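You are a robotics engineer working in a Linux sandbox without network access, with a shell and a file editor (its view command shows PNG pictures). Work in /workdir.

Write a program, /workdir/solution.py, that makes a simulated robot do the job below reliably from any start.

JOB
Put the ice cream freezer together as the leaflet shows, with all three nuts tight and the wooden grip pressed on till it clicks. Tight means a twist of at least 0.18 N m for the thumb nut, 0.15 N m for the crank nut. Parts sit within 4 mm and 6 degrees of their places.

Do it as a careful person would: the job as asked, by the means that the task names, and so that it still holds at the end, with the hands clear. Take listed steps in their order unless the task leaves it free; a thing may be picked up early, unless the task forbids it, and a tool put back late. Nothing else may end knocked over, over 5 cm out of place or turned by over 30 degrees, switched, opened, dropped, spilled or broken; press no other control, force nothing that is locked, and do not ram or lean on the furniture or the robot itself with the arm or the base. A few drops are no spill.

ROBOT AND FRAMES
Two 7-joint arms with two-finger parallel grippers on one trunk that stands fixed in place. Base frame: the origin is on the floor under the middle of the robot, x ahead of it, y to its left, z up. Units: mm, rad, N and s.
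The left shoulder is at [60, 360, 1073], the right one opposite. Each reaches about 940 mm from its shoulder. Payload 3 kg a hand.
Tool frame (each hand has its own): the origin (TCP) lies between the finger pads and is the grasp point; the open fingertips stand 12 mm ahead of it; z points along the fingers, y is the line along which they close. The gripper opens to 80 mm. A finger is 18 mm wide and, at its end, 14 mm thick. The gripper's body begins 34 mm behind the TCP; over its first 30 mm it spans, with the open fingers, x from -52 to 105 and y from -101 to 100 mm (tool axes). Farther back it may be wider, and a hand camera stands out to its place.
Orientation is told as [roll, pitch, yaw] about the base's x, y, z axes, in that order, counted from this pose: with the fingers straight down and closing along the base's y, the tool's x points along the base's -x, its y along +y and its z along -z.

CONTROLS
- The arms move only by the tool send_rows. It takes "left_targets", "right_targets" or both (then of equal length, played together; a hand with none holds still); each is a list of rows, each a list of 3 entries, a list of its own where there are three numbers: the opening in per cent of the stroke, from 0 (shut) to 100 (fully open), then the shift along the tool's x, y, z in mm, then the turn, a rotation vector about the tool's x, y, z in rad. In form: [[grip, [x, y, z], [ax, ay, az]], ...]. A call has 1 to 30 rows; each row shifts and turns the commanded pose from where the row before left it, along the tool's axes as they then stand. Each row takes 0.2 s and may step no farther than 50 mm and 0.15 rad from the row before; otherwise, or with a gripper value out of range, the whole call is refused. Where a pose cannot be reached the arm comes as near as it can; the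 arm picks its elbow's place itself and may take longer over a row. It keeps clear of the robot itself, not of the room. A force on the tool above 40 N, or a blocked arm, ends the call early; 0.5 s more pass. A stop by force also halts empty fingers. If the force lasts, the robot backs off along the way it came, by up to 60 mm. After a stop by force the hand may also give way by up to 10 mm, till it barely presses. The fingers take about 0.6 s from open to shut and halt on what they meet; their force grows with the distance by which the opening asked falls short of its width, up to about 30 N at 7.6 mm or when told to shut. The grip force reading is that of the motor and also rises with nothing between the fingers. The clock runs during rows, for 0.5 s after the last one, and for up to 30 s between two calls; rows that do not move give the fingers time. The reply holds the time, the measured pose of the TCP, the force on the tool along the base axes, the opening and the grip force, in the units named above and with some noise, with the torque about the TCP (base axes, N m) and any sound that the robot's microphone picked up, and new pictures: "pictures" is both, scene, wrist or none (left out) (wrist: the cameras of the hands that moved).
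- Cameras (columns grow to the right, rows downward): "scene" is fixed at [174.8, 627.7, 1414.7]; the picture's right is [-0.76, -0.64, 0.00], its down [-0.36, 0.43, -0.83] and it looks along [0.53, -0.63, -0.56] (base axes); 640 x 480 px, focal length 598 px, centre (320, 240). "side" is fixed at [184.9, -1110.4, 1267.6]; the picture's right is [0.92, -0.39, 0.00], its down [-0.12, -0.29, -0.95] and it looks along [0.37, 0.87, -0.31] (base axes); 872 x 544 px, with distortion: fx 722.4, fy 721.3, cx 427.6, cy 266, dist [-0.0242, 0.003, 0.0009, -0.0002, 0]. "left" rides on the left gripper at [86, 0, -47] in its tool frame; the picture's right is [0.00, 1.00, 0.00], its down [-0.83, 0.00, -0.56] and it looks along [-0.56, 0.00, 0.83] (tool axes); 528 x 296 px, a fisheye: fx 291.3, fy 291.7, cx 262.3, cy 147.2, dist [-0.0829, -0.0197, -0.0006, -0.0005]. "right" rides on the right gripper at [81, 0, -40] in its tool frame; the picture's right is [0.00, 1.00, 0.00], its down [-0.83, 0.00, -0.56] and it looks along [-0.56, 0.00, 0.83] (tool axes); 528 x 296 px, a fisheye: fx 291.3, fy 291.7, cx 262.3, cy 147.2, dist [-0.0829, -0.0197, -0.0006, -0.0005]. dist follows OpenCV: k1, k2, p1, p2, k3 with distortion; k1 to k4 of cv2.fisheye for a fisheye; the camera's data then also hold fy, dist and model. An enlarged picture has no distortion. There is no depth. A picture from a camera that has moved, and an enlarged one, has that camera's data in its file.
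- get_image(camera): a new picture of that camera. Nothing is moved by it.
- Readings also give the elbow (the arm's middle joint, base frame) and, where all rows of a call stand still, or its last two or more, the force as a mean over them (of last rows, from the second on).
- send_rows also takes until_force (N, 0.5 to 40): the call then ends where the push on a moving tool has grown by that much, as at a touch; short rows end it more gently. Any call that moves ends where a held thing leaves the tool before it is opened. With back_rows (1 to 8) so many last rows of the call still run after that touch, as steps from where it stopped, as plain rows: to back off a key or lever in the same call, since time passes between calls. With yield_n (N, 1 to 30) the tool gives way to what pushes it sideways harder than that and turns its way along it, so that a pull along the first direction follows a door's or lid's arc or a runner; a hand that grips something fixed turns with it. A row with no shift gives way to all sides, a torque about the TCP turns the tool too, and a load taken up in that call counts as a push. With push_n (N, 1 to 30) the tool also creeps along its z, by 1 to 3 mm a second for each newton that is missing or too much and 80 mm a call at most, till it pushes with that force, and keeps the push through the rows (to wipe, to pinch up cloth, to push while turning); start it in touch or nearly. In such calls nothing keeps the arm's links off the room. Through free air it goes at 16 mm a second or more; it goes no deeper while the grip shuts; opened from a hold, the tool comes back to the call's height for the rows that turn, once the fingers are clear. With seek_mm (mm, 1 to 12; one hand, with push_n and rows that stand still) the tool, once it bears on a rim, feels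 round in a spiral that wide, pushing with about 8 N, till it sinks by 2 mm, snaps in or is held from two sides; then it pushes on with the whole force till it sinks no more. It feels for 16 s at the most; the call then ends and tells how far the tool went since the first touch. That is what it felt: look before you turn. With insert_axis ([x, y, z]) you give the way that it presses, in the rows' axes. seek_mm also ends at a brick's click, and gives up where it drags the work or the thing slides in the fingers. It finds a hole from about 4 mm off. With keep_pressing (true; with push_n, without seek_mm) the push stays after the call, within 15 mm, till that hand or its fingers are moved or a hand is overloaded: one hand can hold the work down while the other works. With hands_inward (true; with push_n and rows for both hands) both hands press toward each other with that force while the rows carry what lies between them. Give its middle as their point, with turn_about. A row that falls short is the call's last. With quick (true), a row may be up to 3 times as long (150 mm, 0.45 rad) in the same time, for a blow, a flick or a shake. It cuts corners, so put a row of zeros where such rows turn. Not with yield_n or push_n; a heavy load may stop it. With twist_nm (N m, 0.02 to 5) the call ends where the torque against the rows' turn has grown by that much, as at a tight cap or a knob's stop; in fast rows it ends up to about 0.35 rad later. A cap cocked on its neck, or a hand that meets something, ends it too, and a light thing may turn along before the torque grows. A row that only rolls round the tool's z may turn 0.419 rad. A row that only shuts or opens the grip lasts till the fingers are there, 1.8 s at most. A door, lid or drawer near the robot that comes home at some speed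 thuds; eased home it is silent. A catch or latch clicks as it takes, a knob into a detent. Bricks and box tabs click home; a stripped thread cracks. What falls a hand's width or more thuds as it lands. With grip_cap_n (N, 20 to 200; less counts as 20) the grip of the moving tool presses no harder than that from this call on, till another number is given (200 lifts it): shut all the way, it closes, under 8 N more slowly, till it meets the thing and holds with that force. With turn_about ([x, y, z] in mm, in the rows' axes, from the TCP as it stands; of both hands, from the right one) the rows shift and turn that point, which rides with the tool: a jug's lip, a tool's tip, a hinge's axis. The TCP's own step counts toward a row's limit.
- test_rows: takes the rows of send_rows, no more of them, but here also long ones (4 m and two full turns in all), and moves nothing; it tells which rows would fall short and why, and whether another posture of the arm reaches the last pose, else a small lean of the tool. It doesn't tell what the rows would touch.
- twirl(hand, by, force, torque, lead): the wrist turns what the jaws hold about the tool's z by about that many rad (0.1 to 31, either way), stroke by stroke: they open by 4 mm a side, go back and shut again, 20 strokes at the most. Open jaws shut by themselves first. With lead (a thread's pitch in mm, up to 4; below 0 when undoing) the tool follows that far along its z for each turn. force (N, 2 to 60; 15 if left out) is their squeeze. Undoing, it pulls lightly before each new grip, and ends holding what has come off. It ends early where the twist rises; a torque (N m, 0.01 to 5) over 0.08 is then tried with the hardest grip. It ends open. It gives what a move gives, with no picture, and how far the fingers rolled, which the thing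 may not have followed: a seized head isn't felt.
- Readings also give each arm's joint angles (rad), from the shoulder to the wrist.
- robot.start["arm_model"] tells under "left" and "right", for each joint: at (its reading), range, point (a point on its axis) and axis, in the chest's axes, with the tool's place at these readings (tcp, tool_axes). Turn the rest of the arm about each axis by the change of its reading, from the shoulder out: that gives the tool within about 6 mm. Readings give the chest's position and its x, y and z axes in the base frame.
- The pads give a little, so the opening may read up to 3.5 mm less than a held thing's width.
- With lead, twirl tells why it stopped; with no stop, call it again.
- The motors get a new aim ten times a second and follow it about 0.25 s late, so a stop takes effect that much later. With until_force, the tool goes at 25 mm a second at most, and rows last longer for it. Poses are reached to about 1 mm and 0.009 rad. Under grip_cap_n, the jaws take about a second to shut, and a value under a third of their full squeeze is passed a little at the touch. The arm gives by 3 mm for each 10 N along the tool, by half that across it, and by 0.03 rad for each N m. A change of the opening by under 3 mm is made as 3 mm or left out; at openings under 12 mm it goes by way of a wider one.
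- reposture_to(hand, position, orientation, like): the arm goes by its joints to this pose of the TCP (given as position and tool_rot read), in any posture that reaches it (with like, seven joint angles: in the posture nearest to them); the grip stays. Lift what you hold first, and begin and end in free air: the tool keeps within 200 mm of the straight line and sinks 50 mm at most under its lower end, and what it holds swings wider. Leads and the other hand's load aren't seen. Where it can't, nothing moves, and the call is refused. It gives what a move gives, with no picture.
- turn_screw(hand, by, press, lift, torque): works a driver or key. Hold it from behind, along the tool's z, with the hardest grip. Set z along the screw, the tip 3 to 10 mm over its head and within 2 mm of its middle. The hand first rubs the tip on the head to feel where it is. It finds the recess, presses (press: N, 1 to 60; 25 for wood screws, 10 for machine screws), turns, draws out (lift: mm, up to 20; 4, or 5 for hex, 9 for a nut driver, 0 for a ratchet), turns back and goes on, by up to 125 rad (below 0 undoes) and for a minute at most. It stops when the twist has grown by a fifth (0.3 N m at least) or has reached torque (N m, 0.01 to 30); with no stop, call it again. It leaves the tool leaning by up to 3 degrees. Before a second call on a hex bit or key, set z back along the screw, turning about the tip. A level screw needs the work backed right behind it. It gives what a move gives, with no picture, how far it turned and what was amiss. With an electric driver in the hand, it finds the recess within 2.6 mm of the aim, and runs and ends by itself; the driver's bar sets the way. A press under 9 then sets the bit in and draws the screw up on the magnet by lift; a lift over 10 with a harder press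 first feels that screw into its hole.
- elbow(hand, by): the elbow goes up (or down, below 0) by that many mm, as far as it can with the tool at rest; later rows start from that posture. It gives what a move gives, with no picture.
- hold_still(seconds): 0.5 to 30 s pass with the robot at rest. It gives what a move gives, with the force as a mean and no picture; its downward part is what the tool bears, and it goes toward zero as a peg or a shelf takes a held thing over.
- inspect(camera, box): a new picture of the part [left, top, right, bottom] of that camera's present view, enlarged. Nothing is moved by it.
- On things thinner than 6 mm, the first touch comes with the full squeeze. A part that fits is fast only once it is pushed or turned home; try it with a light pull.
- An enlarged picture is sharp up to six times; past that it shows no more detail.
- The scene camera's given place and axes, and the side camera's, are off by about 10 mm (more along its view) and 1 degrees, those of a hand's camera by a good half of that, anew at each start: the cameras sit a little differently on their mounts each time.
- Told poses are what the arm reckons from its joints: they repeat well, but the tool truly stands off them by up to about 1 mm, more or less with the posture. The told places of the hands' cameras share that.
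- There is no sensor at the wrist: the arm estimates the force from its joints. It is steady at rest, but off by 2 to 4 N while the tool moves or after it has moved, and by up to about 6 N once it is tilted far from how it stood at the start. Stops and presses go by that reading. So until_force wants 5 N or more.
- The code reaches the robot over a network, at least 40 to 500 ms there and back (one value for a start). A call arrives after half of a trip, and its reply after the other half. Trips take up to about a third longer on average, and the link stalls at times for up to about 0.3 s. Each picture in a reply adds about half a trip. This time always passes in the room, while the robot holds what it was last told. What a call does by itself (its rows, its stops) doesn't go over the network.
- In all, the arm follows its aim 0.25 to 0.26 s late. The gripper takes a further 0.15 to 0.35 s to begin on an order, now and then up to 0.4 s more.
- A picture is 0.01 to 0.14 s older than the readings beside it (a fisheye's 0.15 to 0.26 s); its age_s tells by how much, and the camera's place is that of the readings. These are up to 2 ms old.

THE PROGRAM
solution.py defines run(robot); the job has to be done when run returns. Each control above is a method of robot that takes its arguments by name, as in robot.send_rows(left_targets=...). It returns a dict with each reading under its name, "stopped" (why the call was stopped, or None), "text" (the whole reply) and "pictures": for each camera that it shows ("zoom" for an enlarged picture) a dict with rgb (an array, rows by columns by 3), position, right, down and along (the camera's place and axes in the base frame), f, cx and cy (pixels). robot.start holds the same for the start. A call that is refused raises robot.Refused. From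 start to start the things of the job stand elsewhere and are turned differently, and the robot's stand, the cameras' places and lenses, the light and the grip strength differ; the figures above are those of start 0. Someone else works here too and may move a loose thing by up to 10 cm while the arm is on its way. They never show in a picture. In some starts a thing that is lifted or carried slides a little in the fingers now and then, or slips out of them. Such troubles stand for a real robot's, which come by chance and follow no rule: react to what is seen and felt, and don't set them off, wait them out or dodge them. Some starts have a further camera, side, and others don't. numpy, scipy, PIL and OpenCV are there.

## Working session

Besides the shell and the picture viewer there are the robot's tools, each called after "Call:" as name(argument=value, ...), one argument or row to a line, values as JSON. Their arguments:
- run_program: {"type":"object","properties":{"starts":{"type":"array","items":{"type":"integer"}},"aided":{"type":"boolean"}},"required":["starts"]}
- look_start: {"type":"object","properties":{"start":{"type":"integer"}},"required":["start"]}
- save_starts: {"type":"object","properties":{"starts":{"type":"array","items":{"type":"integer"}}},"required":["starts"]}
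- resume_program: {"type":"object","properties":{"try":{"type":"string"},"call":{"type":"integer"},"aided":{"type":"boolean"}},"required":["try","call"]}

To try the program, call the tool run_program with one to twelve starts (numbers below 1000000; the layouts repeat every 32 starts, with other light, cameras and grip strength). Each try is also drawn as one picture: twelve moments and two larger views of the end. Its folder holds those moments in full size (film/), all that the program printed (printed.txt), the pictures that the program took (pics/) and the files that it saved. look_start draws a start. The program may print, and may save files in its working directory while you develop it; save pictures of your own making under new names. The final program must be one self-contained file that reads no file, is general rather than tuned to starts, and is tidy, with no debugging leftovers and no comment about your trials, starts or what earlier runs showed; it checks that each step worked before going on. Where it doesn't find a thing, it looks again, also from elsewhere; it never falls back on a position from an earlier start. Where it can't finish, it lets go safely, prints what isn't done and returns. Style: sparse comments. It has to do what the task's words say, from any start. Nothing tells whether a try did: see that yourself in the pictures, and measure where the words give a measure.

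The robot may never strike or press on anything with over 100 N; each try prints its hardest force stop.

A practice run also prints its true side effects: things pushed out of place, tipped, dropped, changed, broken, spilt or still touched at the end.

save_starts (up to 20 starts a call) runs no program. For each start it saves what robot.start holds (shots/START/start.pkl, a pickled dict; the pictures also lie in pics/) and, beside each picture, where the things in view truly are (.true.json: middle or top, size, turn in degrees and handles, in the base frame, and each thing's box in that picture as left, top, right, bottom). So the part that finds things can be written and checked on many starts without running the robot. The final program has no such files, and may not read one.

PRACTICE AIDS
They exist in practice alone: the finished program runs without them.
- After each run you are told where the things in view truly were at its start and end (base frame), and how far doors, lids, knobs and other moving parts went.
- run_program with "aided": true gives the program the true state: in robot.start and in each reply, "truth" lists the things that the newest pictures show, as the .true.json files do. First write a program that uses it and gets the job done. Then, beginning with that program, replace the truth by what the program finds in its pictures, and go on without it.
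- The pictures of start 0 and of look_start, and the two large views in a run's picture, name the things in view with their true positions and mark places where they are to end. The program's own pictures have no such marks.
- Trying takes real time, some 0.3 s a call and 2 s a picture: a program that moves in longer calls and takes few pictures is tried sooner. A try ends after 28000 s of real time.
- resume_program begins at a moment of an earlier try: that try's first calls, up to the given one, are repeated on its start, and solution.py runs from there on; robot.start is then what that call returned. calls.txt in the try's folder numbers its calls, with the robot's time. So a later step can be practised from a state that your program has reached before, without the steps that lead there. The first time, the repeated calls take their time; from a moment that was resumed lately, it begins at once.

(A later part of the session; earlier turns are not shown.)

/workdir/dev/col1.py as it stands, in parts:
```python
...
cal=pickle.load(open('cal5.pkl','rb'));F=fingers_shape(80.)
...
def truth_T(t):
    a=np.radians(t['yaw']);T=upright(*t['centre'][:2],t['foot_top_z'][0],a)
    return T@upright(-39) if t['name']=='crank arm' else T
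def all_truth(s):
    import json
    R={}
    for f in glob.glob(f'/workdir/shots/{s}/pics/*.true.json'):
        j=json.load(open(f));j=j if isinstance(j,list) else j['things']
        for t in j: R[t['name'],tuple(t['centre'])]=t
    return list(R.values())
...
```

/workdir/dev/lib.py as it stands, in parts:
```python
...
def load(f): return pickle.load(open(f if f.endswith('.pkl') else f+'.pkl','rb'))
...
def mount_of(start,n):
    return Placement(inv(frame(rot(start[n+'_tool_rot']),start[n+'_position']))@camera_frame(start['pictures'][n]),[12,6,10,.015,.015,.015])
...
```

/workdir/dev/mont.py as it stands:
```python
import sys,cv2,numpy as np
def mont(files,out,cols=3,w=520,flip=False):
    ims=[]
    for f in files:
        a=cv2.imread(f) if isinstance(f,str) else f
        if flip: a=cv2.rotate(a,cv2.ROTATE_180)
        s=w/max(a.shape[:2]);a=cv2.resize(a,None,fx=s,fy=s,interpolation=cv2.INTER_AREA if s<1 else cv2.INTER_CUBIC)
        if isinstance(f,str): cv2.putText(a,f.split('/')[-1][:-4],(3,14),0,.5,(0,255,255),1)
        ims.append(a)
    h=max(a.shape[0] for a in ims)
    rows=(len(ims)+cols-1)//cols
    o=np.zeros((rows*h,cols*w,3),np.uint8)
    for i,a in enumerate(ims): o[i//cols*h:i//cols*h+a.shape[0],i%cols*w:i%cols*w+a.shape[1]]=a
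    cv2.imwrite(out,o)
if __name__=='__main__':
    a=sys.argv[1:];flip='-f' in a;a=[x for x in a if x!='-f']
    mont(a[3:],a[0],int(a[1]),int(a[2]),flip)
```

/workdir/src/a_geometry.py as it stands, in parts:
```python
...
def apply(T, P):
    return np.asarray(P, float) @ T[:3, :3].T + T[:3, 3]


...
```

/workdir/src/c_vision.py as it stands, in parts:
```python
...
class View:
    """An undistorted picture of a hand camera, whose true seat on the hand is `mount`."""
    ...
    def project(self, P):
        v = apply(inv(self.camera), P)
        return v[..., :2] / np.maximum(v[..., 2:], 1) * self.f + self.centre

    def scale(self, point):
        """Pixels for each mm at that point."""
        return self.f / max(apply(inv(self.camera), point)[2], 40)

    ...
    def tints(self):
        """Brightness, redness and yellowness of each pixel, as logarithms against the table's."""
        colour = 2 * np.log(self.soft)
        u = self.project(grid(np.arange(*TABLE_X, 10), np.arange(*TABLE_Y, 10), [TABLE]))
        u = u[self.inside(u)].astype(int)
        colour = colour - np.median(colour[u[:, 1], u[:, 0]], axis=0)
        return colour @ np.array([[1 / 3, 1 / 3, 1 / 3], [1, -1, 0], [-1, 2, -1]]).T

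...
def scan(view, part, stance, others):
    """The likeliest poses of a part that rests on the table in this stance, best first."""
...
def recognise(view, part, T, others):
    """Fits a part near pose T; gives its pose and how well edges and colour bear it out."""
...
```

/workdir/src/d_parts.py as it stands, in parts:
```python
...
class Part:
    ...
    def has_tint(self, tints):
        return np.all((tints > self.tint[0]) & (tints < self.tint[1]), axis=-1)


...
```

```bash
cd /workdir; cat src/c_vision.py src/d_parts.py
```

```text
# ---------------------------------------------------------------- vision

class View:
    """An undistorted picture of a hand camera, whose true seat on the hand is `mount`."""

    def __init__(self, picture, mount, covers=()):
        self.rgb, self.mount, self.covers = picture['rgb'], mount, list(covers)
        self.f, self.centre = picture['f'], np.array([picture['cx'], picture['cy']])
        self.size = np.array(self.rgb.shape[1::-1])
        self.tool = camera_frame(picture) @ inv(mount.guess)
        self.soft = cv2.GaussianBlur(np.sqrt(self.rgb.astype(np.float32) + 8), (0, 0), 0.8)

    @property
    def camera(self):
        return self.tool @ self.mount.T

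    def project(self, P):
        v = apply(inv(self.camera), P)
        return v[..., :2] / np.maximum(v[..., 2:], 1) * self.f + self.centre

    def scale(self, point):
        """Pixels for each mm at that point."""
        return self.f / max(apply(inv(self.camera), point)[2], 40)

    def inside(self, u, margin=0):
        return np.all((u >= margin) & (u < self.size - 1 - margin), axis=-1)

    def covered(self, P, others=()):
        hidden = np.zeros(len(P), bool)
        for shape, T in [*self.covers, *others]:
            hidden |= shape.hides(apply(inv(T), P), apply(inv(T), self.camera[:3, 3]))
        return hidden

    def outline(self, shape, T):
        """Edge points of the shape in its own frame, and the edges' normals in the picture."""
        edges = shape.outline(T, self.camera[:3, 3])
        P = edges[:, :3]
        along = self.project(apply(T, P + 0.1 * edges[:, 3:])) - self.project(apply(T, P))
        length = norm(along, axis=1) + 1e-9
        keep = length > 0.25 * np.median(length)
        return P[keep], (along[:, ::-1] * [-1, 1] / length[:, None])[keep]

    def nearest_edges(self, u, normal, width):
        """Offset along each normal to the most likely edge in the picture, and its strength."""
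        steps = np.arange(-width - 1, width + 1.01, 0.5)
        profile = 0
        for k in (-1.5, 0, 1.5):
            q = (u + k * normal[:, ::-1] * [-1, 1])[:, None] + steps[:, None] * normal[:, None]
            profile = profile + cv2.remap(self.soft, q.astype(np.float32), None, cv2.INTER_LINEAR) / 3
        g, steps = norm(profile[:, 2:] - profile[:, :-2], axis=2), steps[1:-1]
        peak = (g[:, 1:-1] >= g[:, 2:]) & (g[:, 1:-1] > g[:, :-2])
        merit = peak * np.sqrt(g[:, 1:-1]) * np.exp(-(steps[1:-1] / width) ** 2)
        i, j = np.arange(len(u)), merit.argmax(1) + 1
        a, b, c = g[i, j - 1], g[i, j], g[i, j + 1]
        return steps[j] + 0.25 * ((a - c) / np.minimum(a - 2 * b + c, -1e-6)).clip(-2, 2), b * peak.any(1)

    @cached_property
    def gradients(self):
        return [cv2.Sobel(self.soft, cv2.CV_32F, dx, 1 - dx) / 8 for dx in (1, 0)]

    @cached_property
    def grain(self):
        return 0.04 + 2 * float(np.percentile(norm(self.gradients[0], axis=2), 40))

    @cached_property
    def tints(self):
        """Brightness, redness and yellowness of each pixel, as logarithms against the table's."""
        colour = 2 * np.log(self.soft)
        u = self.project(grid(np.arange(*TABLE_X, 10), np.arange(*TABLE_Y, 10), [TABLE]))
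        u = u[self.inside(u)].astype(int)
        colour = colour - np.median(colour[u[:, 1], u[:, 0]], axis=0)
        return colour @ np.array([[1 / 3, 1 / 3, 1 / 3], [1, -1, 0], [-1, 2, -1]]).T

    def edge_maps(self, tolerance):
        """For eight directions, how much more an edge stands out near each pixel than round about."""
        gx, gy = self.gradients
        g = [norm(gx * np.cos(k * pi / 8) + gy * np.sin(k * pi / 8), axis=2) for k in range(8)]
        disc = cv2.getStructuringElement(cv2.MORPH_ELLIPSE, (2 * tolerance + 1,) * 2)
        maps = []
        for k in range(8):
            clear = np.maximum(g[k] - 1.5 * g[k - 4], 0) ** 2
            near = cv2.dilate((clear / (clear + (1.5 * self.grain) ** 2)).astype(np.float32), disc)
            maps.append(near - 0.7 * cv2.blur(near, (12 * tolerance + 9,) * 2))
        return np.array(maps)


def camera_frame(picture):
    axes = np.array([picture['right'], picture['down'], picture['along']]).T
    return frame(Rotation.from_matrix(axes).as_matrix(), picture['position'])


class Sight:
    """A shape in a view; it is placed in the tool's frame if it rides on the hand."""

    def __init__(self, view, shape, placement, riding=False, behind=(), trust=0.3):
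        self.view, self.shape, self.placement, self.behind = view, shape, placement, behind
        self.parent = view.tool if riding else np.eye(4)
        self.trust, self.count, self.agreement = trust, 0, 0.0

    @property
    def T(self):
        return self.parent @ self.placement.T

    def associate(self, width):
        view, T = self.view, self.T
        P, normal = view.outline(self.shape, T)
        u = view.project(apply(T, P))
        keep = view.inside(u, 4) & ~view.covered(apply(T, P), self.behind)
        self.points, self.normal, self.count = P[keep], normal[keep], keep.sum()
        if self.count:
            offset, strength = view.nearest_edges(u[keep], self.normal, width)
            self.found = u[keep] + offset[:, None] * self.normal
            self.weight = (strength > view.grain) * np.minimum(strength / (5 * view.grain), 1)

    def linearise(self):
        """Residuals in pixels, and their slopes by the shape's placement and by the camera's."""
        view, T, camera = self.view, self.T, self.view.camera
        X = apply(T, self.points)
        v = apply(inv(camera), X)
        residual = np.sum((view.project(X) - self.found) * self.normal, axis=1)
        a = np.c_[self.normal, -np.sum(self.normal * v[:, :2], axis=1) / v[:, 2]]
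        a = a * view.f / v[:, 2:] @ camera[:3, :3].T
        slopes = [np.c_[a @ axes[:3, :3], np.cross(X - origin[:3, 3], a) @ axes[:3, :3]]
                  for axes, origin in ((self.parent, T), (view.tool, camera))]
        near = 1 + 0.25 * view.f / np.median(v[:, 2])
        self.agreement = np.mean((abs(residual) < near) & (self.weight > 0))
        return residual, slopes[0], -slopes[1]


def fit(sights, free, widths):
    """Moves the free placements till the shapes' edges lie on those of the pictures."""
    slack = np.concatenate([p.slack for p in free]) + 1e-6
    for width in widths:
        for sight in sights:
            sight.associate(width)
        for _ in range(4):
            H = np.diag(slack ** -2)
            b = H @ np.concatenate([p.offset for p in free])
            for sight in sights:
                if not sight.count:
                    continue
                r, own, mount = sight.linearise()
                J = np.hstack([own * (p is sight.placement) + mount * (p is sight.view.mount) for p in free])
                w = sight.trust * sight.weight / (1 + (r / max(0.6, width / 4)) ** 2)
                H, b = H + J.T @ (w[:, None] * J), b + J.T @ (w * r)
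            for p, step in zip(free, np.linalg.solve(H, b).reshape(-1, 6)):
                p.offset = p.offset - step


def match(view, maps, shape, T, shifts, others=()):
    """How well the shape's edges agree with the picture at each of the shifts from T."""
    P, normal = view.outline(shape, T)
    P, normal = apply(T, P[::1 + len(P) // 200]), normal[::1 + len(P) // 200]
    clear = ~view.covered(P, others)
    direction = np.round(np.arctan2(normal[clear, 1], normal[clear, 0]) * 8 / pi).astype(int) % 8
    u = view.project(P[clear] + shifts[:, None])
    inside = view.inside(u)
    u = np.round(u * inside[..., None]).astype(int)
    total = np.sum(maps[direction, u[..., 1], u[..., 0]] * inside, axis=1)
    return total / np.maximum(inside.sum(1), 0.5 * len(P) + 1)


def locate(view, shape, guesses, reach, slack, riding=False, behind=()):
    """Tries each guess, shifted by up to `reach` along each axis, and fits the best one."""
    parent = view.tool if riding else np.eye(4)
    scale = view.scale(parent[:3] @ guesses[0] @ np.r_[shape.skin.mean(0), 1])
    step = max(0.8, 2.5 / scale, max(reach) / 10)
    shifts = grid(*[spread(r, step) for r in reach])
    tolerance = int(np.ceil(0.6 * step * scale))
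    maps = view.edge_maps(tolerance)
    scores = [match(view, maps, shape, parent @ T, shifts @ parent[:3, :3].T, behind) for T in guesses]
    scores = np.array(scores) - 0.03 * norm(shifts, axis=1) / max(*reach, 1)
    i, j = np.unravel_index(scores.argmax(), scores.shape)
    placement = Placement(shifted(guesses[i], shifts[j]), slack)
    sight = Sight(view, shape, placement, riding, behind)
    fit([sight], [placement], np.geomspace(2 * tolerance + 2, 2.5, 4))
    return sight


def scan(view, part, stance, others):
    """The likeliest poses of a part that rests on the table in this stance, best first."""
    step = 3 + part.radius / 25
    spots = grid(np.arange(*TABLE_X, step), np.arange(*TABLE_Y, step), [TABLE])
    heart = apply(stance, part.heart)
    u = view.project(spots + heart[2] * UP)
    spots, u = spots[view.inside(u)], u[view.inside(u)].astype(int)
    if not len(spots):
        return []
    scale = view.scale(spots.mean(0))
    size = int(part.blot * scale) * 2 + 1
    tinted = cv2.blur(part.has_tint(view.tints).astype(np.float32), (size, size))
    spots = spots[tinted[u[:, 1], u[:, 0]] > part.share]
    spots = spots[~view.covered(spots + heart[2] * UP, others)]
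    maps = view.edge_maps(int(np.ceil(0.6 * step * scale)))
    period = part.period if lean_of(stance) < 0.01 else 2 * pi
    yaws = np.linspace(0, period, 1 + int(period * part.radius / (1.5 * step)), endpoint=False)
    cells = np.unique(spots // 50, axis=0, return_inverse=True)[1].ravel()
    found = []
    for cell in np.unique(cells):
        here = spots[cells == cell]
        middle = here.mean(0)
        for yaw in yaws:
            T = upright(*middle, yaw) @ upright(*-heart[:2]) @ stance
            score = match(view, maps, part.shape, T, here - middle)
            found.append((score.max(), shifted(T, here[score.argmax()] - middle)))
    return [T for _, T in sorted(found, key=lambda item: -item[0])]


def recognise(view, part, T, others):
    """Fits a part near pose T; gives its pose and how well edges and colour bear it out."""
    turns = spread(0.06 if part.period or lean_of(T) > 0.01 else 0, 4 / part.radius)
    guesses = [frame(spin(UP * a) @ T[:3, :3], T[:3, 3]) for a in turns]
    sight = locate(view, part.shape, guesses, (8, 8, 0), ON_TABLE, behind=others)
    if sight.count < 0.3 * len(view.outline(part.shape, sight.T)[0]):
        return sight.T, 0.0
    P = apply(sight.T, part.heart + 0.85 * (part.shape.skin - part.heart))
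    u = view.project(P)
    u = u[view.inside(u) & ~view.covered(P, others)].astype(int)
    tinted = len(u) and part.has_tint(view.tints[u[:, 1], u[:, 0]]).mean() > part.share
    return sight.T, sight.agreement * tinted


# ---------------------------------------------------------------- parts

# Least and greatest brightness, redness and yellowness.
WOOD = (-2, 0.15, -0.3), (0.8, 0.7, 0.33)
BRASS = (-1.2, -0.15, 0.3), (1.2, 0.5, 3)
RED = (-2, 0.6, -3), (1, 3, -0.3)
BLACK = (-5, -0.3, -0.3), (-0.55, 0.3, 0.3)
STEEL = (-1.5, -0.2, -0.25), (2, 0.2, 0.25)
PAPER = (0.2, -0.15, -0.2), (2, 0.25, 0.2)


class Part:
    """A kind of thing. It looks the same after a turn by `period`; 0 stands for round.

    Its colour fills at least `share` of what is seen within `blot` mm of its `heart`. A grip is
    (x, y, z, yaw, width): where the TCP goes, how the tool is turned and what lies between the pads.
    """

    def __init__(self, name, shape, period, tint, heart, blot, share=0.4, grips=()):
        self.name, self.shape, self.period, self.tint, self.grips = name, shape, period, tint, grips
        self.heart, self.blot, self.share = np.array(heart, float), blot, share
        self.radius = norm((shape.skin - self.heart)[:, :2], axis=1).max()

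    def has_tint(self, tints):
        return np.all((tints > self.tint[0]) & (tints < self.tint[1]), axis=-1)


def all_round(z, width, offset=0.0, yaws=np.arange(24) * pi / 12):
    return [(-s * np.sin(a), s * np.cos(a), z, a, width) for a in yaws for s in {offset, -offset}]


TUB = Part('tub', tub_shape(), pi, WOOD, (0, 0, 90), 50,
           grips=all_round(127, 9.5, 77, [(k + 0.5) * pi / 8 for k in (-3, -2, -1, 0, 1, 2, 5, 6, 7, 8, 9, 10)]))
LEAFLET = Part('leaflet', leaflet_shape(), 2 * pi, PAPER, (13, 0, 20), 25, 0.2)
CAN = Part('can', can_shape(), 0, STEEL, (0, 0, 60), 25, grips=all_round(114, 3.6, 40))
DASHER = Part('dasher', dasher_shape(), pi / 2, WOOD, (0, 0, 60), 36, 0.02, grips=all_round(152, 11.5))
LID = Part('lid', lid_shape(), 0, STEEL, (0, 0, 11), 25, grips=all_round(32.5, 29.2))
BRIDGE = Part('bridge', bridge_shape(), pi, RED, (0, 0, 30), 12,
              grips=[(-26, 0, 38, 0, 23.5), (26, 0, 38, pi, 23.5)] + all_round(47.5, 29.2))
CRANK = Part('crank arm', crank_shape(), 2 * pi, RED, (38, 0, 8), 8,
             grips=[(26, 0, 14, a, 15.4) for a in (0, pi)])
THUMB_NUT = Part('thumb nut', nut_shape(8, 5.8, 12.9, 12.05), 0, BRASS, (0, 0, 12), 9, grips=all_round(17, 25.2))
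CRANK_NUT = Part('crank nut', nut_shape(9.2, 5.1, 14.4, 14), 0, BLACK, (0, 0, 12), 10, grips=all_round(17, 29))
GRIP = Part('wooden grip', grip_shape(), 0, WOOD, (0, 0, 26), 9, grips=all_round(33, 26.1))
```

```bash
cd /workdir; cat dev/lib.py dev/scan1.py dev/cal5.py dev/col1.py dev/base.py
```

```text
import sys,pickle,glob,cv2,numpy as np,time
sys.path.insert(0,'/workdir/dev')
from mont import mont
for _f in sorted(glob.glob('/workdir/src/[a-y]_*.py')): exec(compile(open(_f).read(),_f,'exec'))
np.set_printoptions(precision=2,suppress=True,linewidth=180)
def load(f): return pickle.load(open(f if f.endswith('.pkl') else f+'.pkl','rb'))
def rot(rpy): return Rotation.from_euler('xyz',rpy).as_matrix()@DOWNWARD
def mount_of(start,n):
    return Placement(inv(frame(rot(start[n+'_tool_rot']),start[n+'_position']))@camera_frame(start['pictures'][n]),[12,6,10,.015,.015,.015])
def draw(view,items,scale=1.5):
    im=cv2.resize(view.rgb[...,::-1].copy(),None,fx=scale,fy=scale,interpolation=cv2.INTER_CUBIC)
    for k,(sh,T) in enumerate(items):
        P,_=view.outline(sh,T);P=apply(T,P);P=P[~view.covered(P)]
        for q in view.project(P):
            if abs(q).max()<3000: cv2.circle(im,tuple(np.round(((q+.5)*scale-.5)*16).astype(int)),16,[(0,255,0),(255,255,0),(255,0,255)][k%3],-1,cv2.LINE_AA,4)
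    return im
from col1 import *
import sys
NM={'freezer tub':TUB,'cream can':CAN,'dasher':DASHER,'can lid':LID,'bridge':BRIDGE,'crank arm':CRANK,'thumb nut':THUMB_NUT,'crank nut':CRANK_NUT,'wooden grip':GRIP}
COV=F[0];out=[]
for s in map(int,sys.argv[1:]):
    d=f'/workdir/runs/014_start{s}/';st=load(d+'start');TR=all_truth(s)
    for n in('left','right'):
        m=mount_of(st,n);m.offset=cal[s,n];v=View(load(d+f'{n}_s0')['pictures']['zoom'],m);v.covers=[(COV,v.tool)];others=[];line=f'{s} {n}: '
        for part in (TUB,LEAFLET,CAN,LID,BRIDGE,DASHER,CRANK,THUMB_NUT,THUMB_NUT,CRANK_NUT,GRIP):
            t0=time.time();c=scan(v,part,np.eye(4),others);r=[recognise(v,part,T,others) for T in c[:4]]
            def good(T): return any(NM[t['name']] is part and norm(truth_T(t)[:2,3]-T[:2,3])<5 for t in TR) or part is LEAFLET
            g=max([a for T,a in r if good(T)],default=0);b=max([a for T,a in r if not good(T)],default=0)
            line+=f"{part.name[:7]} {g:.2f}/{b:.2f} ({time.time()-t0:.0f}) "
            if r:
                T,a=max(r,key=lambda x:x[1])
                if a>.65: others.append((part.shape,T))
                if part is LEAFLET: line+=str(np.round([*T[:2,3],np.degrees(yaw_of(T))]))
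        print(line);out.append(draw(v,others,1))
mont(out,f'/tmp/a{sys.argv[1]}.png',4,480)
from lib import *
TUB=tub_shape();F=fingers_shape(80.)
def err(m,o):
    r=Placement(m.guess,m.slack);r.offset=o;out=[]
    for P in ([0,0,0],[0,0,50],[0,0,150],[0,100,60]):
        v=apply(inv(r.T),P);d=m.T[:3,:3]@v;c=m.T[:3,3];out.append((c+d*(P[2]-c[2])/d[2]-P)[:2])
    return np.concatenate(out)
sets=[('t0','t1','t2','s0'),(),('s0',),('t0',),('t0','t1'),('t0','t2'),('s0','t2'),('t1','t2')];E={k:[] for k in sets};res={}
for s in (1,4,8,11,14,20,23,28):
    d=f'/workdir/runs/014_start{s}/';st=load(d+'start');t=[t for t in st['truth'] if t['name']=='freezer tub'][0]
    for n in('left','right'):
        m=mount_of(st,n);m.slack[3:]=.008;vf=[View(load(d+f'{n}_f{k}')['pictures']['zoom'],m) for k in(0,1)]
        sh=grid(np.arange(-14,14.1,1),np.arange(-14,14.1,1),np.arange(-40,40.1,2))@m.guess[:3,:3].T
        pad=grid([9],[-47.5,-43,43,47.5],[-4,7]);shaft=grid([9],[-52,52],[-4,1,6]);sc=0
        for v in vf:
            sc=sc+match(v,v.edge_maps(2),F,v.tool,-sh@v.tool[:3,:3].T)
            def grey(P):
                u=np.round(v.project(apply(v.tool,P-sh[:,None]))).astype(int).clip(0,527);return np.log(v.soft.mean(2))[u[...,1],u[...,0]].mean(1)
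            sc=sc+(grey(shaft)-grey(pad))
        m.offset[:3]=sh[sc.argmax()]
        S0=[Sight(v,F,Placement(np.eye(4),np.zeros(6)),True) for v in vf];fit(S0,[m],[6,4,3,2.5]);a=m.offset.copy()
        for k in sets:
            m.offset=a.copy()
            if k:
                V=[View(load(d+f'{n}_{x}')['pictures']['zoom'],m) for x in k]
                for v in V: v.covers=[(F,v.tool)]
                tub=Placement(upright(*t['centre'][:2],740,np.radians(t['yaw'])),[9,9,.5,.001,.001,.05])
                S=[Sight(v,TUB,tub,trust=.05) for v in V];fit(S0+S,[m,tub],[8,6,4,3,2.5])
            if k==sets[0]: ref=m.offset.copy();res[s,n]=ref;print(s,n,ref*[1,1,1,100,100,100],tub.offset[:3],np.array([x.agreement for x in S0+S]))
            E[k].append(err(m,ref))
for k in E: print(k,np.sqrt(np.mean(np.square(E[k]),0)))
pickle.dump(res,open('cal5.pkl','wb'))
from lib import *
cal=pickle.load(open('cal5.pkl','rb'));F=fingers_shape(80.)
SH={'freezer tub':tub_shape(),'cream can':can_shape(),'dasher':dasher_shape(),'can lid':lid_shape(),'bridge':bridge_shape(),'crank arm':crank_shape(),'thumb nut':nut_shape(8,5.8,12.9,12.05),'crank nut':nut_shape(9.2,5.1,14.4,14),'wooden grip':grip_shape()}
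def truth_T(t):
    a=np.radians(t['yaw']);T=upright(*t['centre'][:2],t['foot_top_z'][0],a)
    return T@upright(-39) if t['name']=='crank arm' else T
def all_truth(s):
    import json
    R={}
    for f in glob.glob(f'/workdir/shots/{s}/pics/*.true.json'):
        j=json.load(open(f));j=j if isinstance(j,list) else j['things']
        for t in j: R[t['name'],tuple(t['centre'])]=t
    return list(R.values())
if __name__=='__main__':
  rows={};out=[]
  for s in (1,4,8,11,14,20,23,28):
    d=f'/workdir/runs/014_start{s}/';st=load(d+'start');TR=all_truth(s)
    for n in('left','right'):
        m=mount_of(st,n);m.offset=cal[s,n];v=View(load(d+f'{n}_s0')['pictures']['zoom'],m);v.covers=[(F,v.tool)]
        u=v.project(grid(np.arange(560,940,10),np.arange(-500,500,10),[740]));u=np.round(u[v.inside(u)]).astype(int)
        lg=2*np.log(v.soft);tc=np.median(lg[u[:,1],u[:,0]],0);it=[]
        for t in TR:
            sh=SH[t['name']];T=truth_T(t)
            if (t['centre'][1]>60)!=(n=='left') and t['name']!='freezer tub': continue
            p=Placement(T,[2,2,.01,0,0,.03]);S=Sight(v,sh,p);fit([S],[p],[3,2.5]);it.append((sh,p.T))
            P=sh.skin*[.9,.9,.95];P=apply(p.T,P);u=v.project(P);u=np.round(u[v.inside(u)]).astype(int);c=np.median(lg[u[:,1],u[:,0]]-tc,0)
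            rows.setdefault(t['name'],[]).append([c.mean(),c[0]-c[1],c[1]-c[2],S.agreement,*p.offset[:2]])
        if s in(1,11): out.append(draw(v,it,2))
  for k,r in rows.items(): r=np.array(r);print(k,'min',r.min(0),'max',r.max(0))
  mont(out,'/tmp/a.png',2,1000)
import numpy as np, cv2, pickle
from scipy.spatial.transform import Rotation as Rot
R0=np.diag([-1.,1,-1])
def rot(rpy): return Rot.from_euler('xyz',rpy).as_matrix()@R0
def Rz(a): return Rot.from_rotvec([0,0,a]).as_matrix()
def Ry(a): return Rot.from_rotvec([0,a,0]).as_matrix()
def pose(yaw,tilt=0,head=None):
    head=yaw if head is None else head
    return Rz(head)@Ry(-tilt)@Rz(yaw-head)@R0
A=np.array
class H:
    def __init__(s,robot,name):
        s.r=robot;s.n=name;s.up(robot.start);s.g=min(100,robot.start[name+'_opening']/.8) if robot.start[name+'_grip_force']<5 else 0
    def up(s,d):
        s.d=d;s.p=np.array(d[s.n+'_position']);s.R=rot(d[s.n+'_tool_rot'])
    def go(s,p,R=None,step=40,quiet=False,**kw):
        p=np.array(p,float);R=s.R if R is None else R
        rv=Rot.from_matrix(s.R.T@R).as_rotvec()
        n=int(max(1,np.ceil(np.linalg.norm(p-s.p)/step),np.ceil(np.linalg.norm(rv)/.14)))
        rows=[];Rc=s.R
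        for i in range(n):
            rows.append([s.g,(Rc.T@(p-s.p)/n).tolist(),(rv/n).tolist()]);Rc=Rc@Rot.from_rotvec(rv/n).as_matrix()
        d=s.r.send_rows(**{s.n+'_targets':rows},**kw);s.up(d)
        if not quiet or d['stopped']: s.say()
        return d
    def fine(s,p,R):
        s.go(p,R,quiet=True);s.go(p,R)
    def by(s,v,**kw): return s.go(s.p+v,**kw)
    def say(s):
        d=s.d;n=s.n
        print(n[0],d['clock'],d[n+'_position'],d[n+'_tool_rot'],'F',d[n+'_contact_force'],'M',d[n+'_moment'],'o',d[n+'_opening'],d[n+'_grip_force'],(d['stopped'] or '')[:60],[l[:400] for l in d['text'].split('\n') if not l.startswith(('left_','right_','chest','clock','stopped in row')) and 'joints allow' not in l])
    def grip(s,g,**kw):
        s.g=g;d=s.r.send_rows(**{s.n+'_targets':[[g,[0,0,0],[0,0,0]]]},**kw);s.up(d);s.say();return d
    def still(s,n=2,**kw):
        d=s.r.send_rows(**{s.n+'_targets':[[s.g,[0,0,0],[0,0,0]]]*n},**kw);s.up(d);s.say();return d
    def call(s,f,**kw):
        d=getattr(s.r,f)(**kw);s.up(d);s.say();return d
    def zoom(s,name,P,half):
        s.r.hold_still(seconds=0.5)
        c=np.array([[0,-.83,-.56],[1,0,0],[0,-.56,.83]])
        v=c.T@(s.R.T@(A(P)-s.p)-[86,0,-47]);r=np.hypot(*v[:2]);t=np.arctan2(r,v[2]);u=v[:2]/r*t*(1-.0829*t*t)*291.5+[262,147]
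        u=np.clip(u,[10,10],[518,286]);hy=min(half,u[1],296-u[1])
        d=s.r.inspect(camera=s.n,box=[int(max(0,u[0]-half)),int(u[1]-hy),int(min(528,u[0]+half)),int(u[1]+hy)])
        save(name,d);return d
def save(name,d):
    for c,p in d['pictures'].items():
        cv2.imwrite(f'{name}.png',p['rgb'][...,::-1])
    pickle.dump(d,open(name+'.pkl','wb'))
def truth(robot,show=()):
    T={}
    for c in('scene','side'):
        for t in robot.get_image(camera=c)['truth']: T[t['name']]=t
    for n in show: print('  TRUE',n,*[T[n][k] for k in('centre','yaw','tilt','foot_top_z')] if n in T else [None])
    return T
```

```bash
cd /workdir; cat solution.py; ls runs/014_start1 runs/022_start0; cat runs/022_start0/printed.txt | cut -c1-220 | tail -30
```

```text
import numpy as np, cv2, pickle
from scipy.spatial.transform import Rotation as Rot
R0=np.diag([-1.,1,-1])
def rot(rpy): return Rot.from_euler('xyz',rpy).as_matrix()@R0
def Rz(a): return Rot.from_rotvec([0,0,a]).as_matrix()
def Ry(a): return Rot.from_rotvec([0,a,0]).as_matrix()
def pose(yaw,tilt=0,head=None):
    head=yaw if head is None else head
    return Rz(head)@Ry(-tilt)@Rz(yaw-head)@R0
A=np.array
class H:
    def __init__(s,robot,name):
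        s.r=robot;s.n=name;s.up(robot.start);s.g=min(100,robot.start[name+'_opening']/.8) if robot.start[name+'_grip_force']<5 else 0
    def up(s,d):
        s.d=d;s.p=np.array(d[s.n+'_position']);s.R=rot(d[s.n+'_tool_rot'])
    def go(s,p,R=None,step=40,quiet=False,**kw):
        p=np.array(p,float);R=s.R if R is None else R
        rv=Rot.from_matrix(s.R.T@R).as_rotvec()
        n=int(max(1,np.ceil(np.linalg.norm(p-s.p)/step),np.ceil(np.linalg.norm(rv)/.14)))
        rows=[];Rc=s.R
        for i in range(n):
            rows.append([s.g,(Rc.T@(p-s.p)/n).tolist(),(rv/n).tolist()]);Rc=Rc@Rot.from_rotvec(rv/n).as_matrix()
        d=s.r.send_rows(**{s.n+'_targets':rows},**kw);s.up(d)
        if not quiet or d['stopped']: s.say()
        return d
    def fine(s,p,R):
        s.go(p,R,quiet=True);s.go(p,R)
    def by(s,v,**kw): return s.go(s.p+v,**kw)
    def say(s):
        d=s.d;n=s.n
        print(n[0],d['clock'],d[n+'_position'],d[n+'_tool_rot'],'F',d[n+'_contact_force'],'M',d[n+'_moment'],'o',d[n+'_opening'],d[n+'_grip_force'],(d['stopped'] or '')[:60],[l[:400] for l in d['text'].split('\n') if not l.startswith(('left_','right_','chest','clock','stopped in row')) and 'joints allow' not in l])
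    def grip(s,g,**kw):
        s.g=g;d=s.r.send_rows(**{s.n+'_targets':[[g,[0,0,0],[0,0,0]]]},**kw);s.up(d);s.say();return d
    def still(s,n=2,**kw):
        d=s.r.send_rows(**{s.n+'_targets':[[s.g,[0,0,0],[0,0,0]]]*n},**kw);s.up(d);s.say();return d
    def call(s,f,**kw):
        d=getattr(s.r,f)(**kw);s.up(d);s.say();return d
    def zoom(s,name,P,half):
        s.r.hold_still(seconds=0.5)
        c=np.array([[0,-.83,-.56],[1,0,0],[0,-.56,.83]])
        v=c.T@(s.R.T@(A(P)-s.p)-[86,0,-47]);r=np.hypot(*v[:2]);t=np.arctan2(r,v[2]);u=v[:2]/r*t*(1-.0829*t*t)*291.5+[262,147]
        u=np.clip(u,[10,10],[518,286]);hy=min(half,u[1],296-u[1])
        d=s.r.inspect(camera=s.n,box=[int(max(0,u[0]-half)),int(u[1]-hy),int(min(528,u[0]+half)),int(u[1]+hy)])
        save(name,d);return d
def save(name,d):
    for c,p in d['pictures'].items():
        cv2.imwrite(f'{name}.png',p['rgb'][...,::-1])
    pickle.dump(d,open(name+'.pkl','wb'))
def truth(robot,show=()):
    T={}
    for c in('scene','side'):
        for t in robot.get_image(camera=c)['truth']: T[t['name']]=t
    for n in show: print('  TRUE',n,*[T[n][k] for k in('centre','yaw','tilt','foot_top_z')] if n in T else [None])
    return T
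Z=[0,0,0]
def run(robot):
    L=H(robot,'left');R=H(robot,'right')
    R.grip(0);Q=R.R;p=A([620,15.3,0])
    R.fine(p+[0,0,995],Q);R.go(p+[0,0,982],Q,until_force=6)
    d=robot.send_rows(right_targets=[[0,[0,0,1],Z]]*8)
    for k in range(8):
        d=robot.send_rows(right_targets=[[0,[0,0,1],Z]]*2+[[0,Z,Z]]*2);print(d['right_position'],d['right_contact_force'],[l for l in d['text'].split('\n') if not l.startswith(('left','right','chest','clock'))],[k for k in d if k not in robot.start and 'force' not in k and 'joints' not in k])
        if d['right_contact_force'][2]>30: break
    d=robot.send_rows(right_targets=[[0,[0,0,-5],Z]]*6);print(d['text'][-100:])
    truth(robot,['wooden grip','crank arm','freezer tub'])
runs/014_start1:
calls.txt
film
film.png
left_f0.pkl
left_f0.png
left_f1.pkl
left_f1.png
left_s0.pkl
left_s0.png
left_t0.pkl
left_t0.png
left_t1.pkl
left_t1.png
left_t2.pkl
left_t2.png
pics
printed.txt
right_f0.pkl
right_f0.png
right_f1.pkl
right_f1.png
right_s0.pkl
right_s0.png
right_t0.pkl
right_t0.png
right_t1.pkl
right_t1.png
right_t2.pkl
right_t2.png
solution.py
start.pkl
survey.pkl

runs/022_start0:
calls.txt
film
film.png
pics
printed.txt
solution.py
r 517.6 [620.3, 14.9, 1044.5] [0.0, 0.0, 0.299] F [-0.6, -0.6, -1.4] M [-0.02, -0.2, -0.07] o 0.0 21.9  []
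r 519.4 [620.4, 14.8, 994.5] [0.0, 0.0, 0.299] F [-0.2, -0.8, -1.3] M [0.04, -0.17, 0.03] o 0.0 21.6  []
r 520.6 [620.2, 15.7, 987.1] [0.0, 0.0, 0.299] F [0.1, -0.6, -0.7] M [-0.03, -0.09, 0.0] o 0.0 21.7 stopped in row 1 (right hand): the force on the tool changed []
[619.6, 17.2, 986.2] [-4.0, -1.0, 14.6] [] []
[619.8, 16.8, 985.1] [-4.1, -0.6, 17.0] ['heard: snap'] ['heard']
[619.7, 17.3, 985.0] [-4.6, -0.5, 19.5] [] []
[620.4, 17.5, 985.2] [-5.7, -0.6, 23.2] [] []
[619.8, 18.1, 984.8] [-6.0, -0.3, 27.0] [] []
[619.5, 18.2, 984.7] [-6.7, -0.3, 30.4] [] []

chest position: [0.0, -0.1, 1072.9]
chest axes: [[1.0, 0.0, 0.0], [0.0, 1.0, 0.0], [0.0, 0.0, 1.0]]
  TRUE wooden grip [620.0, 16.0, 951.0] -26.0 1 [929.0, 974.0]
  TRUE crank arm [660.0, 8.0, 937.0] 169.0 1 [917.0, 957.0]
  TRUE freezer tub [698.0, 1.0, 820.0] -91.0 0 [740.0, 901.0]
```

View /workdir/start0/pics/000_scene.png

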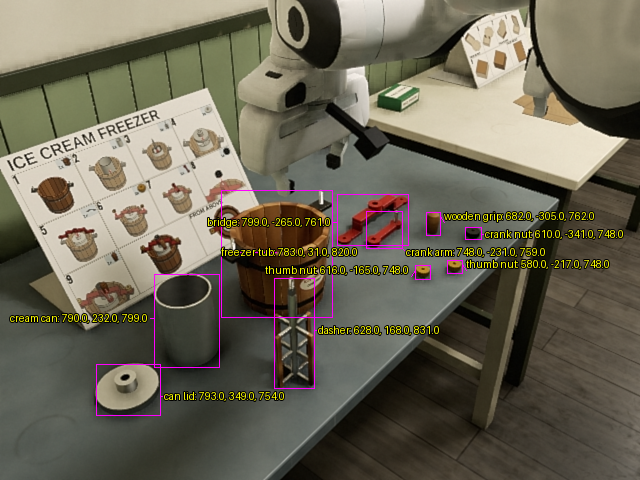

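View /tmp/a1.png

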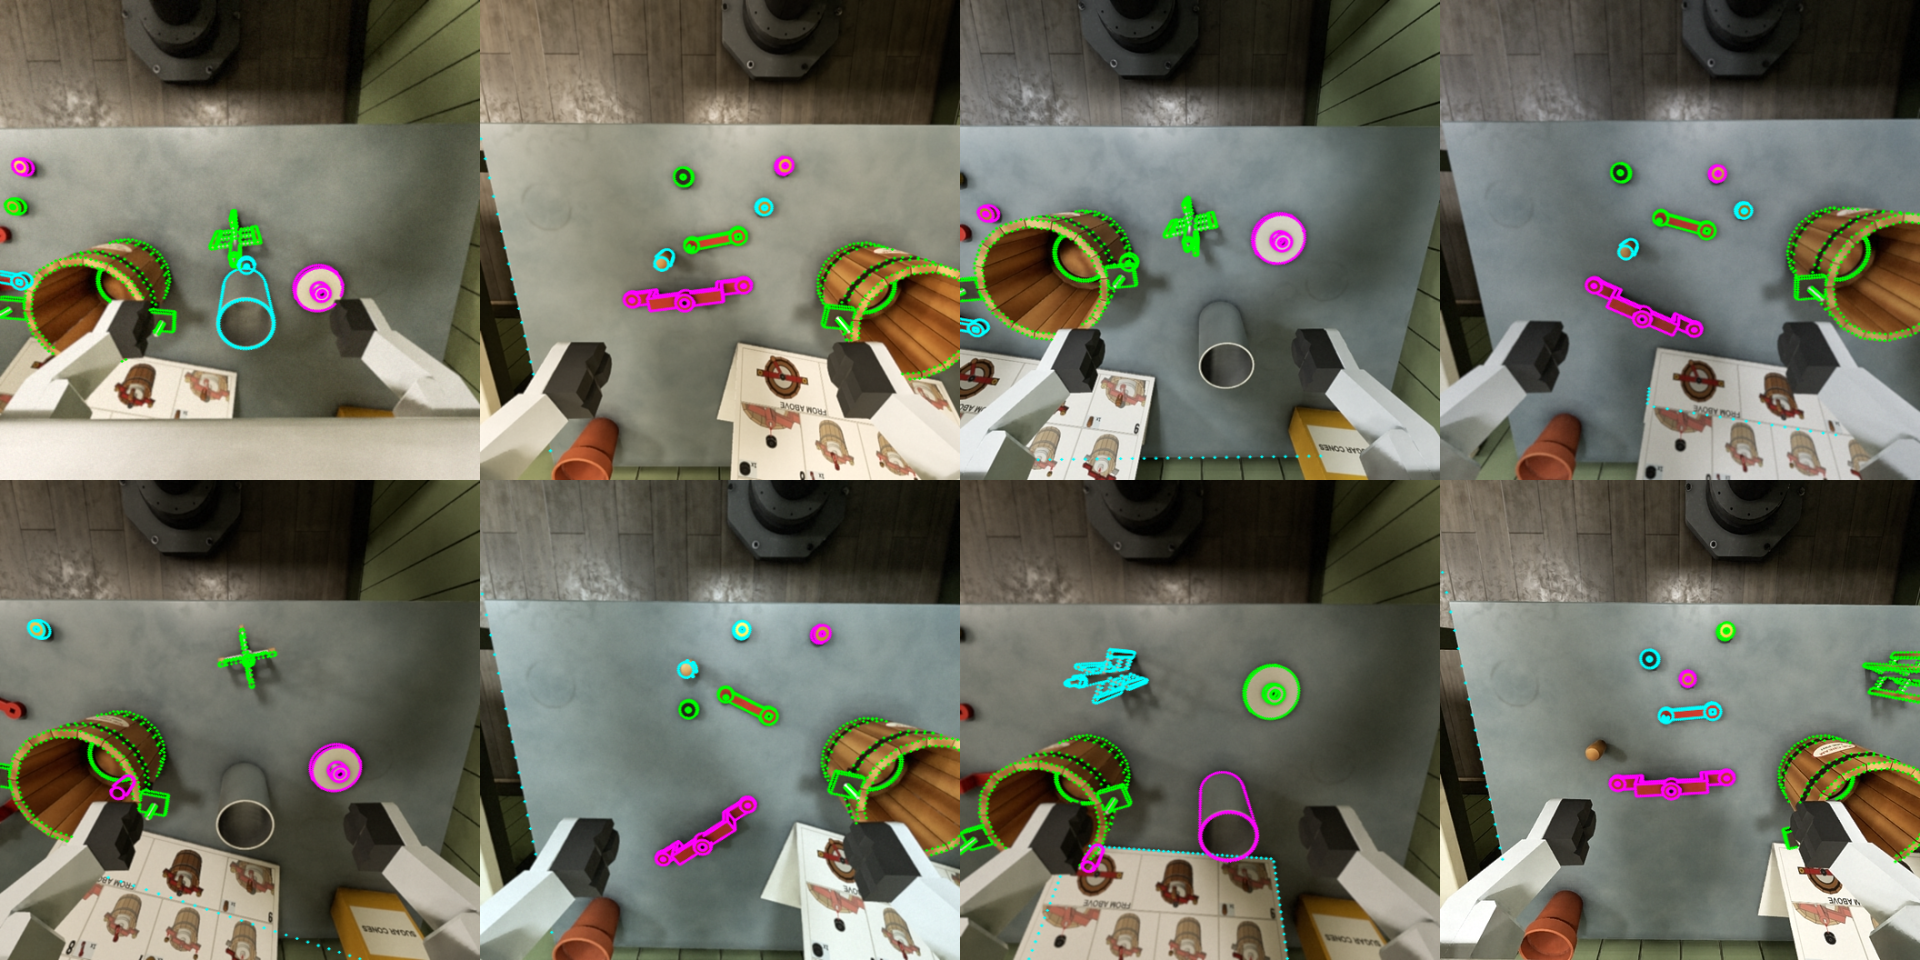

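```bash
cd /workdir/dev; cat > scan2.py <<'EOF'
from col1 import *
import sys
NM={'freezer tub':TUB,'cream can':CAN,'dasher':DASHER,'can lid':LID,'bridge':BRIDGE,'crank arm':CRANK,'thumb nut':THUMB_NUT,'crank nut':CRANK_NUT,'wooden grip':GRIP}
COV=F[0]
for s in (1,4,8,11,14,20,23,28):
    d=f'/workdir/runs/014_start{s}/';st=load(d+'start');TR=all_truth(s)
    for n,nm in(('left','cream can'),('right','wooden grip'),('left','dasher')):
        m=mount_of(st,n);m.offset=cal[s,n];v=View(load(d+f'{n}_s0')['pictures']['zoom'],m);v.covers=[(COV,v.tool)]
        part=NM[nm];T0=[truth_T(t) for t in TR if t['name']==nm][0]
        others=[(NM[t['name']].shape,truth_T(t)) for t in TR if t['name']=='freezer tub']
        c=scan(v,part,np.eye(4),others)
        rank=[i for i,T in enumerate(c) if norm(T[:2,3]-T0[:2,3])<8][:1]
        u=v.project(apply(T0,part.heart)).astype(int);k=int(part.blot*v.scale(T0[:3,3]))
        ti=v.tints[u[1]-k:u[1]+k+1,u[0]-k:u[0]+k+1].reshape(-1,3)
        print(s,nm,len(c),rank,'tint',np.median(ti,0),part.has_tint(ti).mean().round(2),'rec',round(recognise(v,part,T0,others)[1],2),'grain',round(v.grain,2),[np.round(T[:2,3]).tolist() for T in c[:2]],T0[:2,3])
EOF
python3 scan2.py
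```

```text
1 cream can 161 [0] tint [-0.1   0.01  0.02] 1.0 rec 0.82 grain 0.14 [[823.0, 237.0], [767.0, 339.0]] [821. 234.]
1 wooden grip 37 [0] tint [-0.14  0.3   0.19] 1.0 rec 0.9 grain 0.12 [[751.0, -325.0], [748.0, -321.0]] [ 749. -322.]
1 dasher 567 [0] tint [-0.07 -0.02 -0.  ] 0.05 rec 0.8 grain 0.14 [[708.0, 220.0], [708.0, 220.0]] [709. 221.]
4 cream can 171 [0] tint [-0.01 -0.02  0.03] 1.0 rec 0.9 grain 0.14 [[888.0, 269.0], [1096.0, 487.0]] [886. 270.]
4 wooden grip 35 [0] tint [-0.15  0.34  0.15] 1.0 rec 0.95 grain 0.14 [[737.0, -318.0], [1066.0, -27.0]] [ 737. -317.]
4 dasher 684 [0] tint [ 0.04 -0.   -0.01] 0.07 rec 0.88 grain 0.14 [[682.0, 220.0], [682.0, 220.0]] [683. 218.]
8 cream can 167 [0] tint [ 0.07 -0.03  0.04] 1.0 rec 0.82 grain 0.13 [[855.0, 237.0], [846.0, 237.0]] [851. 235.]
8 wooden grip 29 [0] tint [0.16 0.27 0.14] 1.0 rec 0.73 grain 0.14 [[634.0, -286.0], [1010.0, 4.0]] [ 635. -283.]
8 dasher 657 [] tint [ 0.13 -0.04  0.  ] 0.0 rec 0.94 grain 0.13 [[1042.0, -25.0], [1033.0, -25.0]] [618. 235.]
11 cream can 168 [0] tint [ 0.03 -0.    0.01] 1.0 rec 0.78 grain 0.13 [[860.0, 269.0], [1083.0, 483.0]] [860. 269.]
11 wooden grip 32 [0] tint [-0.2   0.37  0.17] 0.95 rec 0.97 grain 0.14 [[776.0, -382.0], [1049.0, 54.0]] [ 776. -380.]
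11 dasher 801 [0] tint [ 0.04  0.01 -0.03] 0.14 rec 0.82 grain 0.13 [[642.0, 104.0], [642.0, 104.0]] [642. 105.]
14 cream can 172 [0] tint [ 0.02 -0.    0.03] 1.0 rec 0.86 grain 0.15 [[841.0, 223.0], [1022.0, 283.0]] [839. 220.]
14 wooden grip 24 [0] tint [0.11 0.3  0.14] 1.0 rec 0.87 grain 0.12 [[638.0, -329.0], [1038.0, -6.0]] [ 638. -325.]
14 dasher 747 [0] tint [ 0.08 -0.03  0.  ] 0.02 rec 0.81 grain 0.15 [[651.0, 215.0], [642.0, 206.0]] [647. 210.]
20 cream can 169 [0] tint [-0.1  -0.02  0.03] 1.0 rec 0.82 grain 0.14 [[929.0, 227.0], [1087.0, 483.0]] [930. 228.]
20 wooden grip 34 [0] tint [-0.4   0.4   0.24] 1.0 rec 0.87 grain 0.12 [[833.0, -389.0], [1059.0, 231.0]] [ 830. -384.]
20 dasher 711 [0] tint [-0.14  0.   -0.  ] 0.17 rec 0.9 grain 0.14 [[770.0, 286.0], [770.0, 286.0]] [770. 290.]
23 cream can 173 [0] tint [0.06 0.02 0.01] 1.0 rec 0.98 grain 0.13 [[790.0, 223.0], [1018.0, 148.0]] [791. 226.]
23 wooden grip 41 [0] tint [-0.26  0.38  0.17] 0.91 rec 0.89 grain 0.13 [[808.0, -389.0], [1038.0, -137.0]] [ 805. -390.]
23 dasher 630 [0] tint [ 0.08 -0.04 -0.01] 0.02 rec 0.86 grain 0.13 [[633.0, 238.0], [633.0, 238.0]] [637. 241.]
28 cream can 169 [0] tint [-0.05  0.    0.01] 1.0 rec 0.78 grain 0.12 [[902.0, 158.0], [906.0, 148.0]] [904. 155.]
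28 wooden grip 29 [0] tint [0.27 0.2  0.18] 0.85 rec 0.68 grain 0.14 [[673.0, -236.0], [1031.0, 217.0]] [ 675. -235.]
28 dasher 756 [0] tint [-0.14 -0.02  0.02] 0.19 rec 0.88 grain 0.12 [[810.0, 282.0], [810.0, 278.0]] [807. 279.]
```

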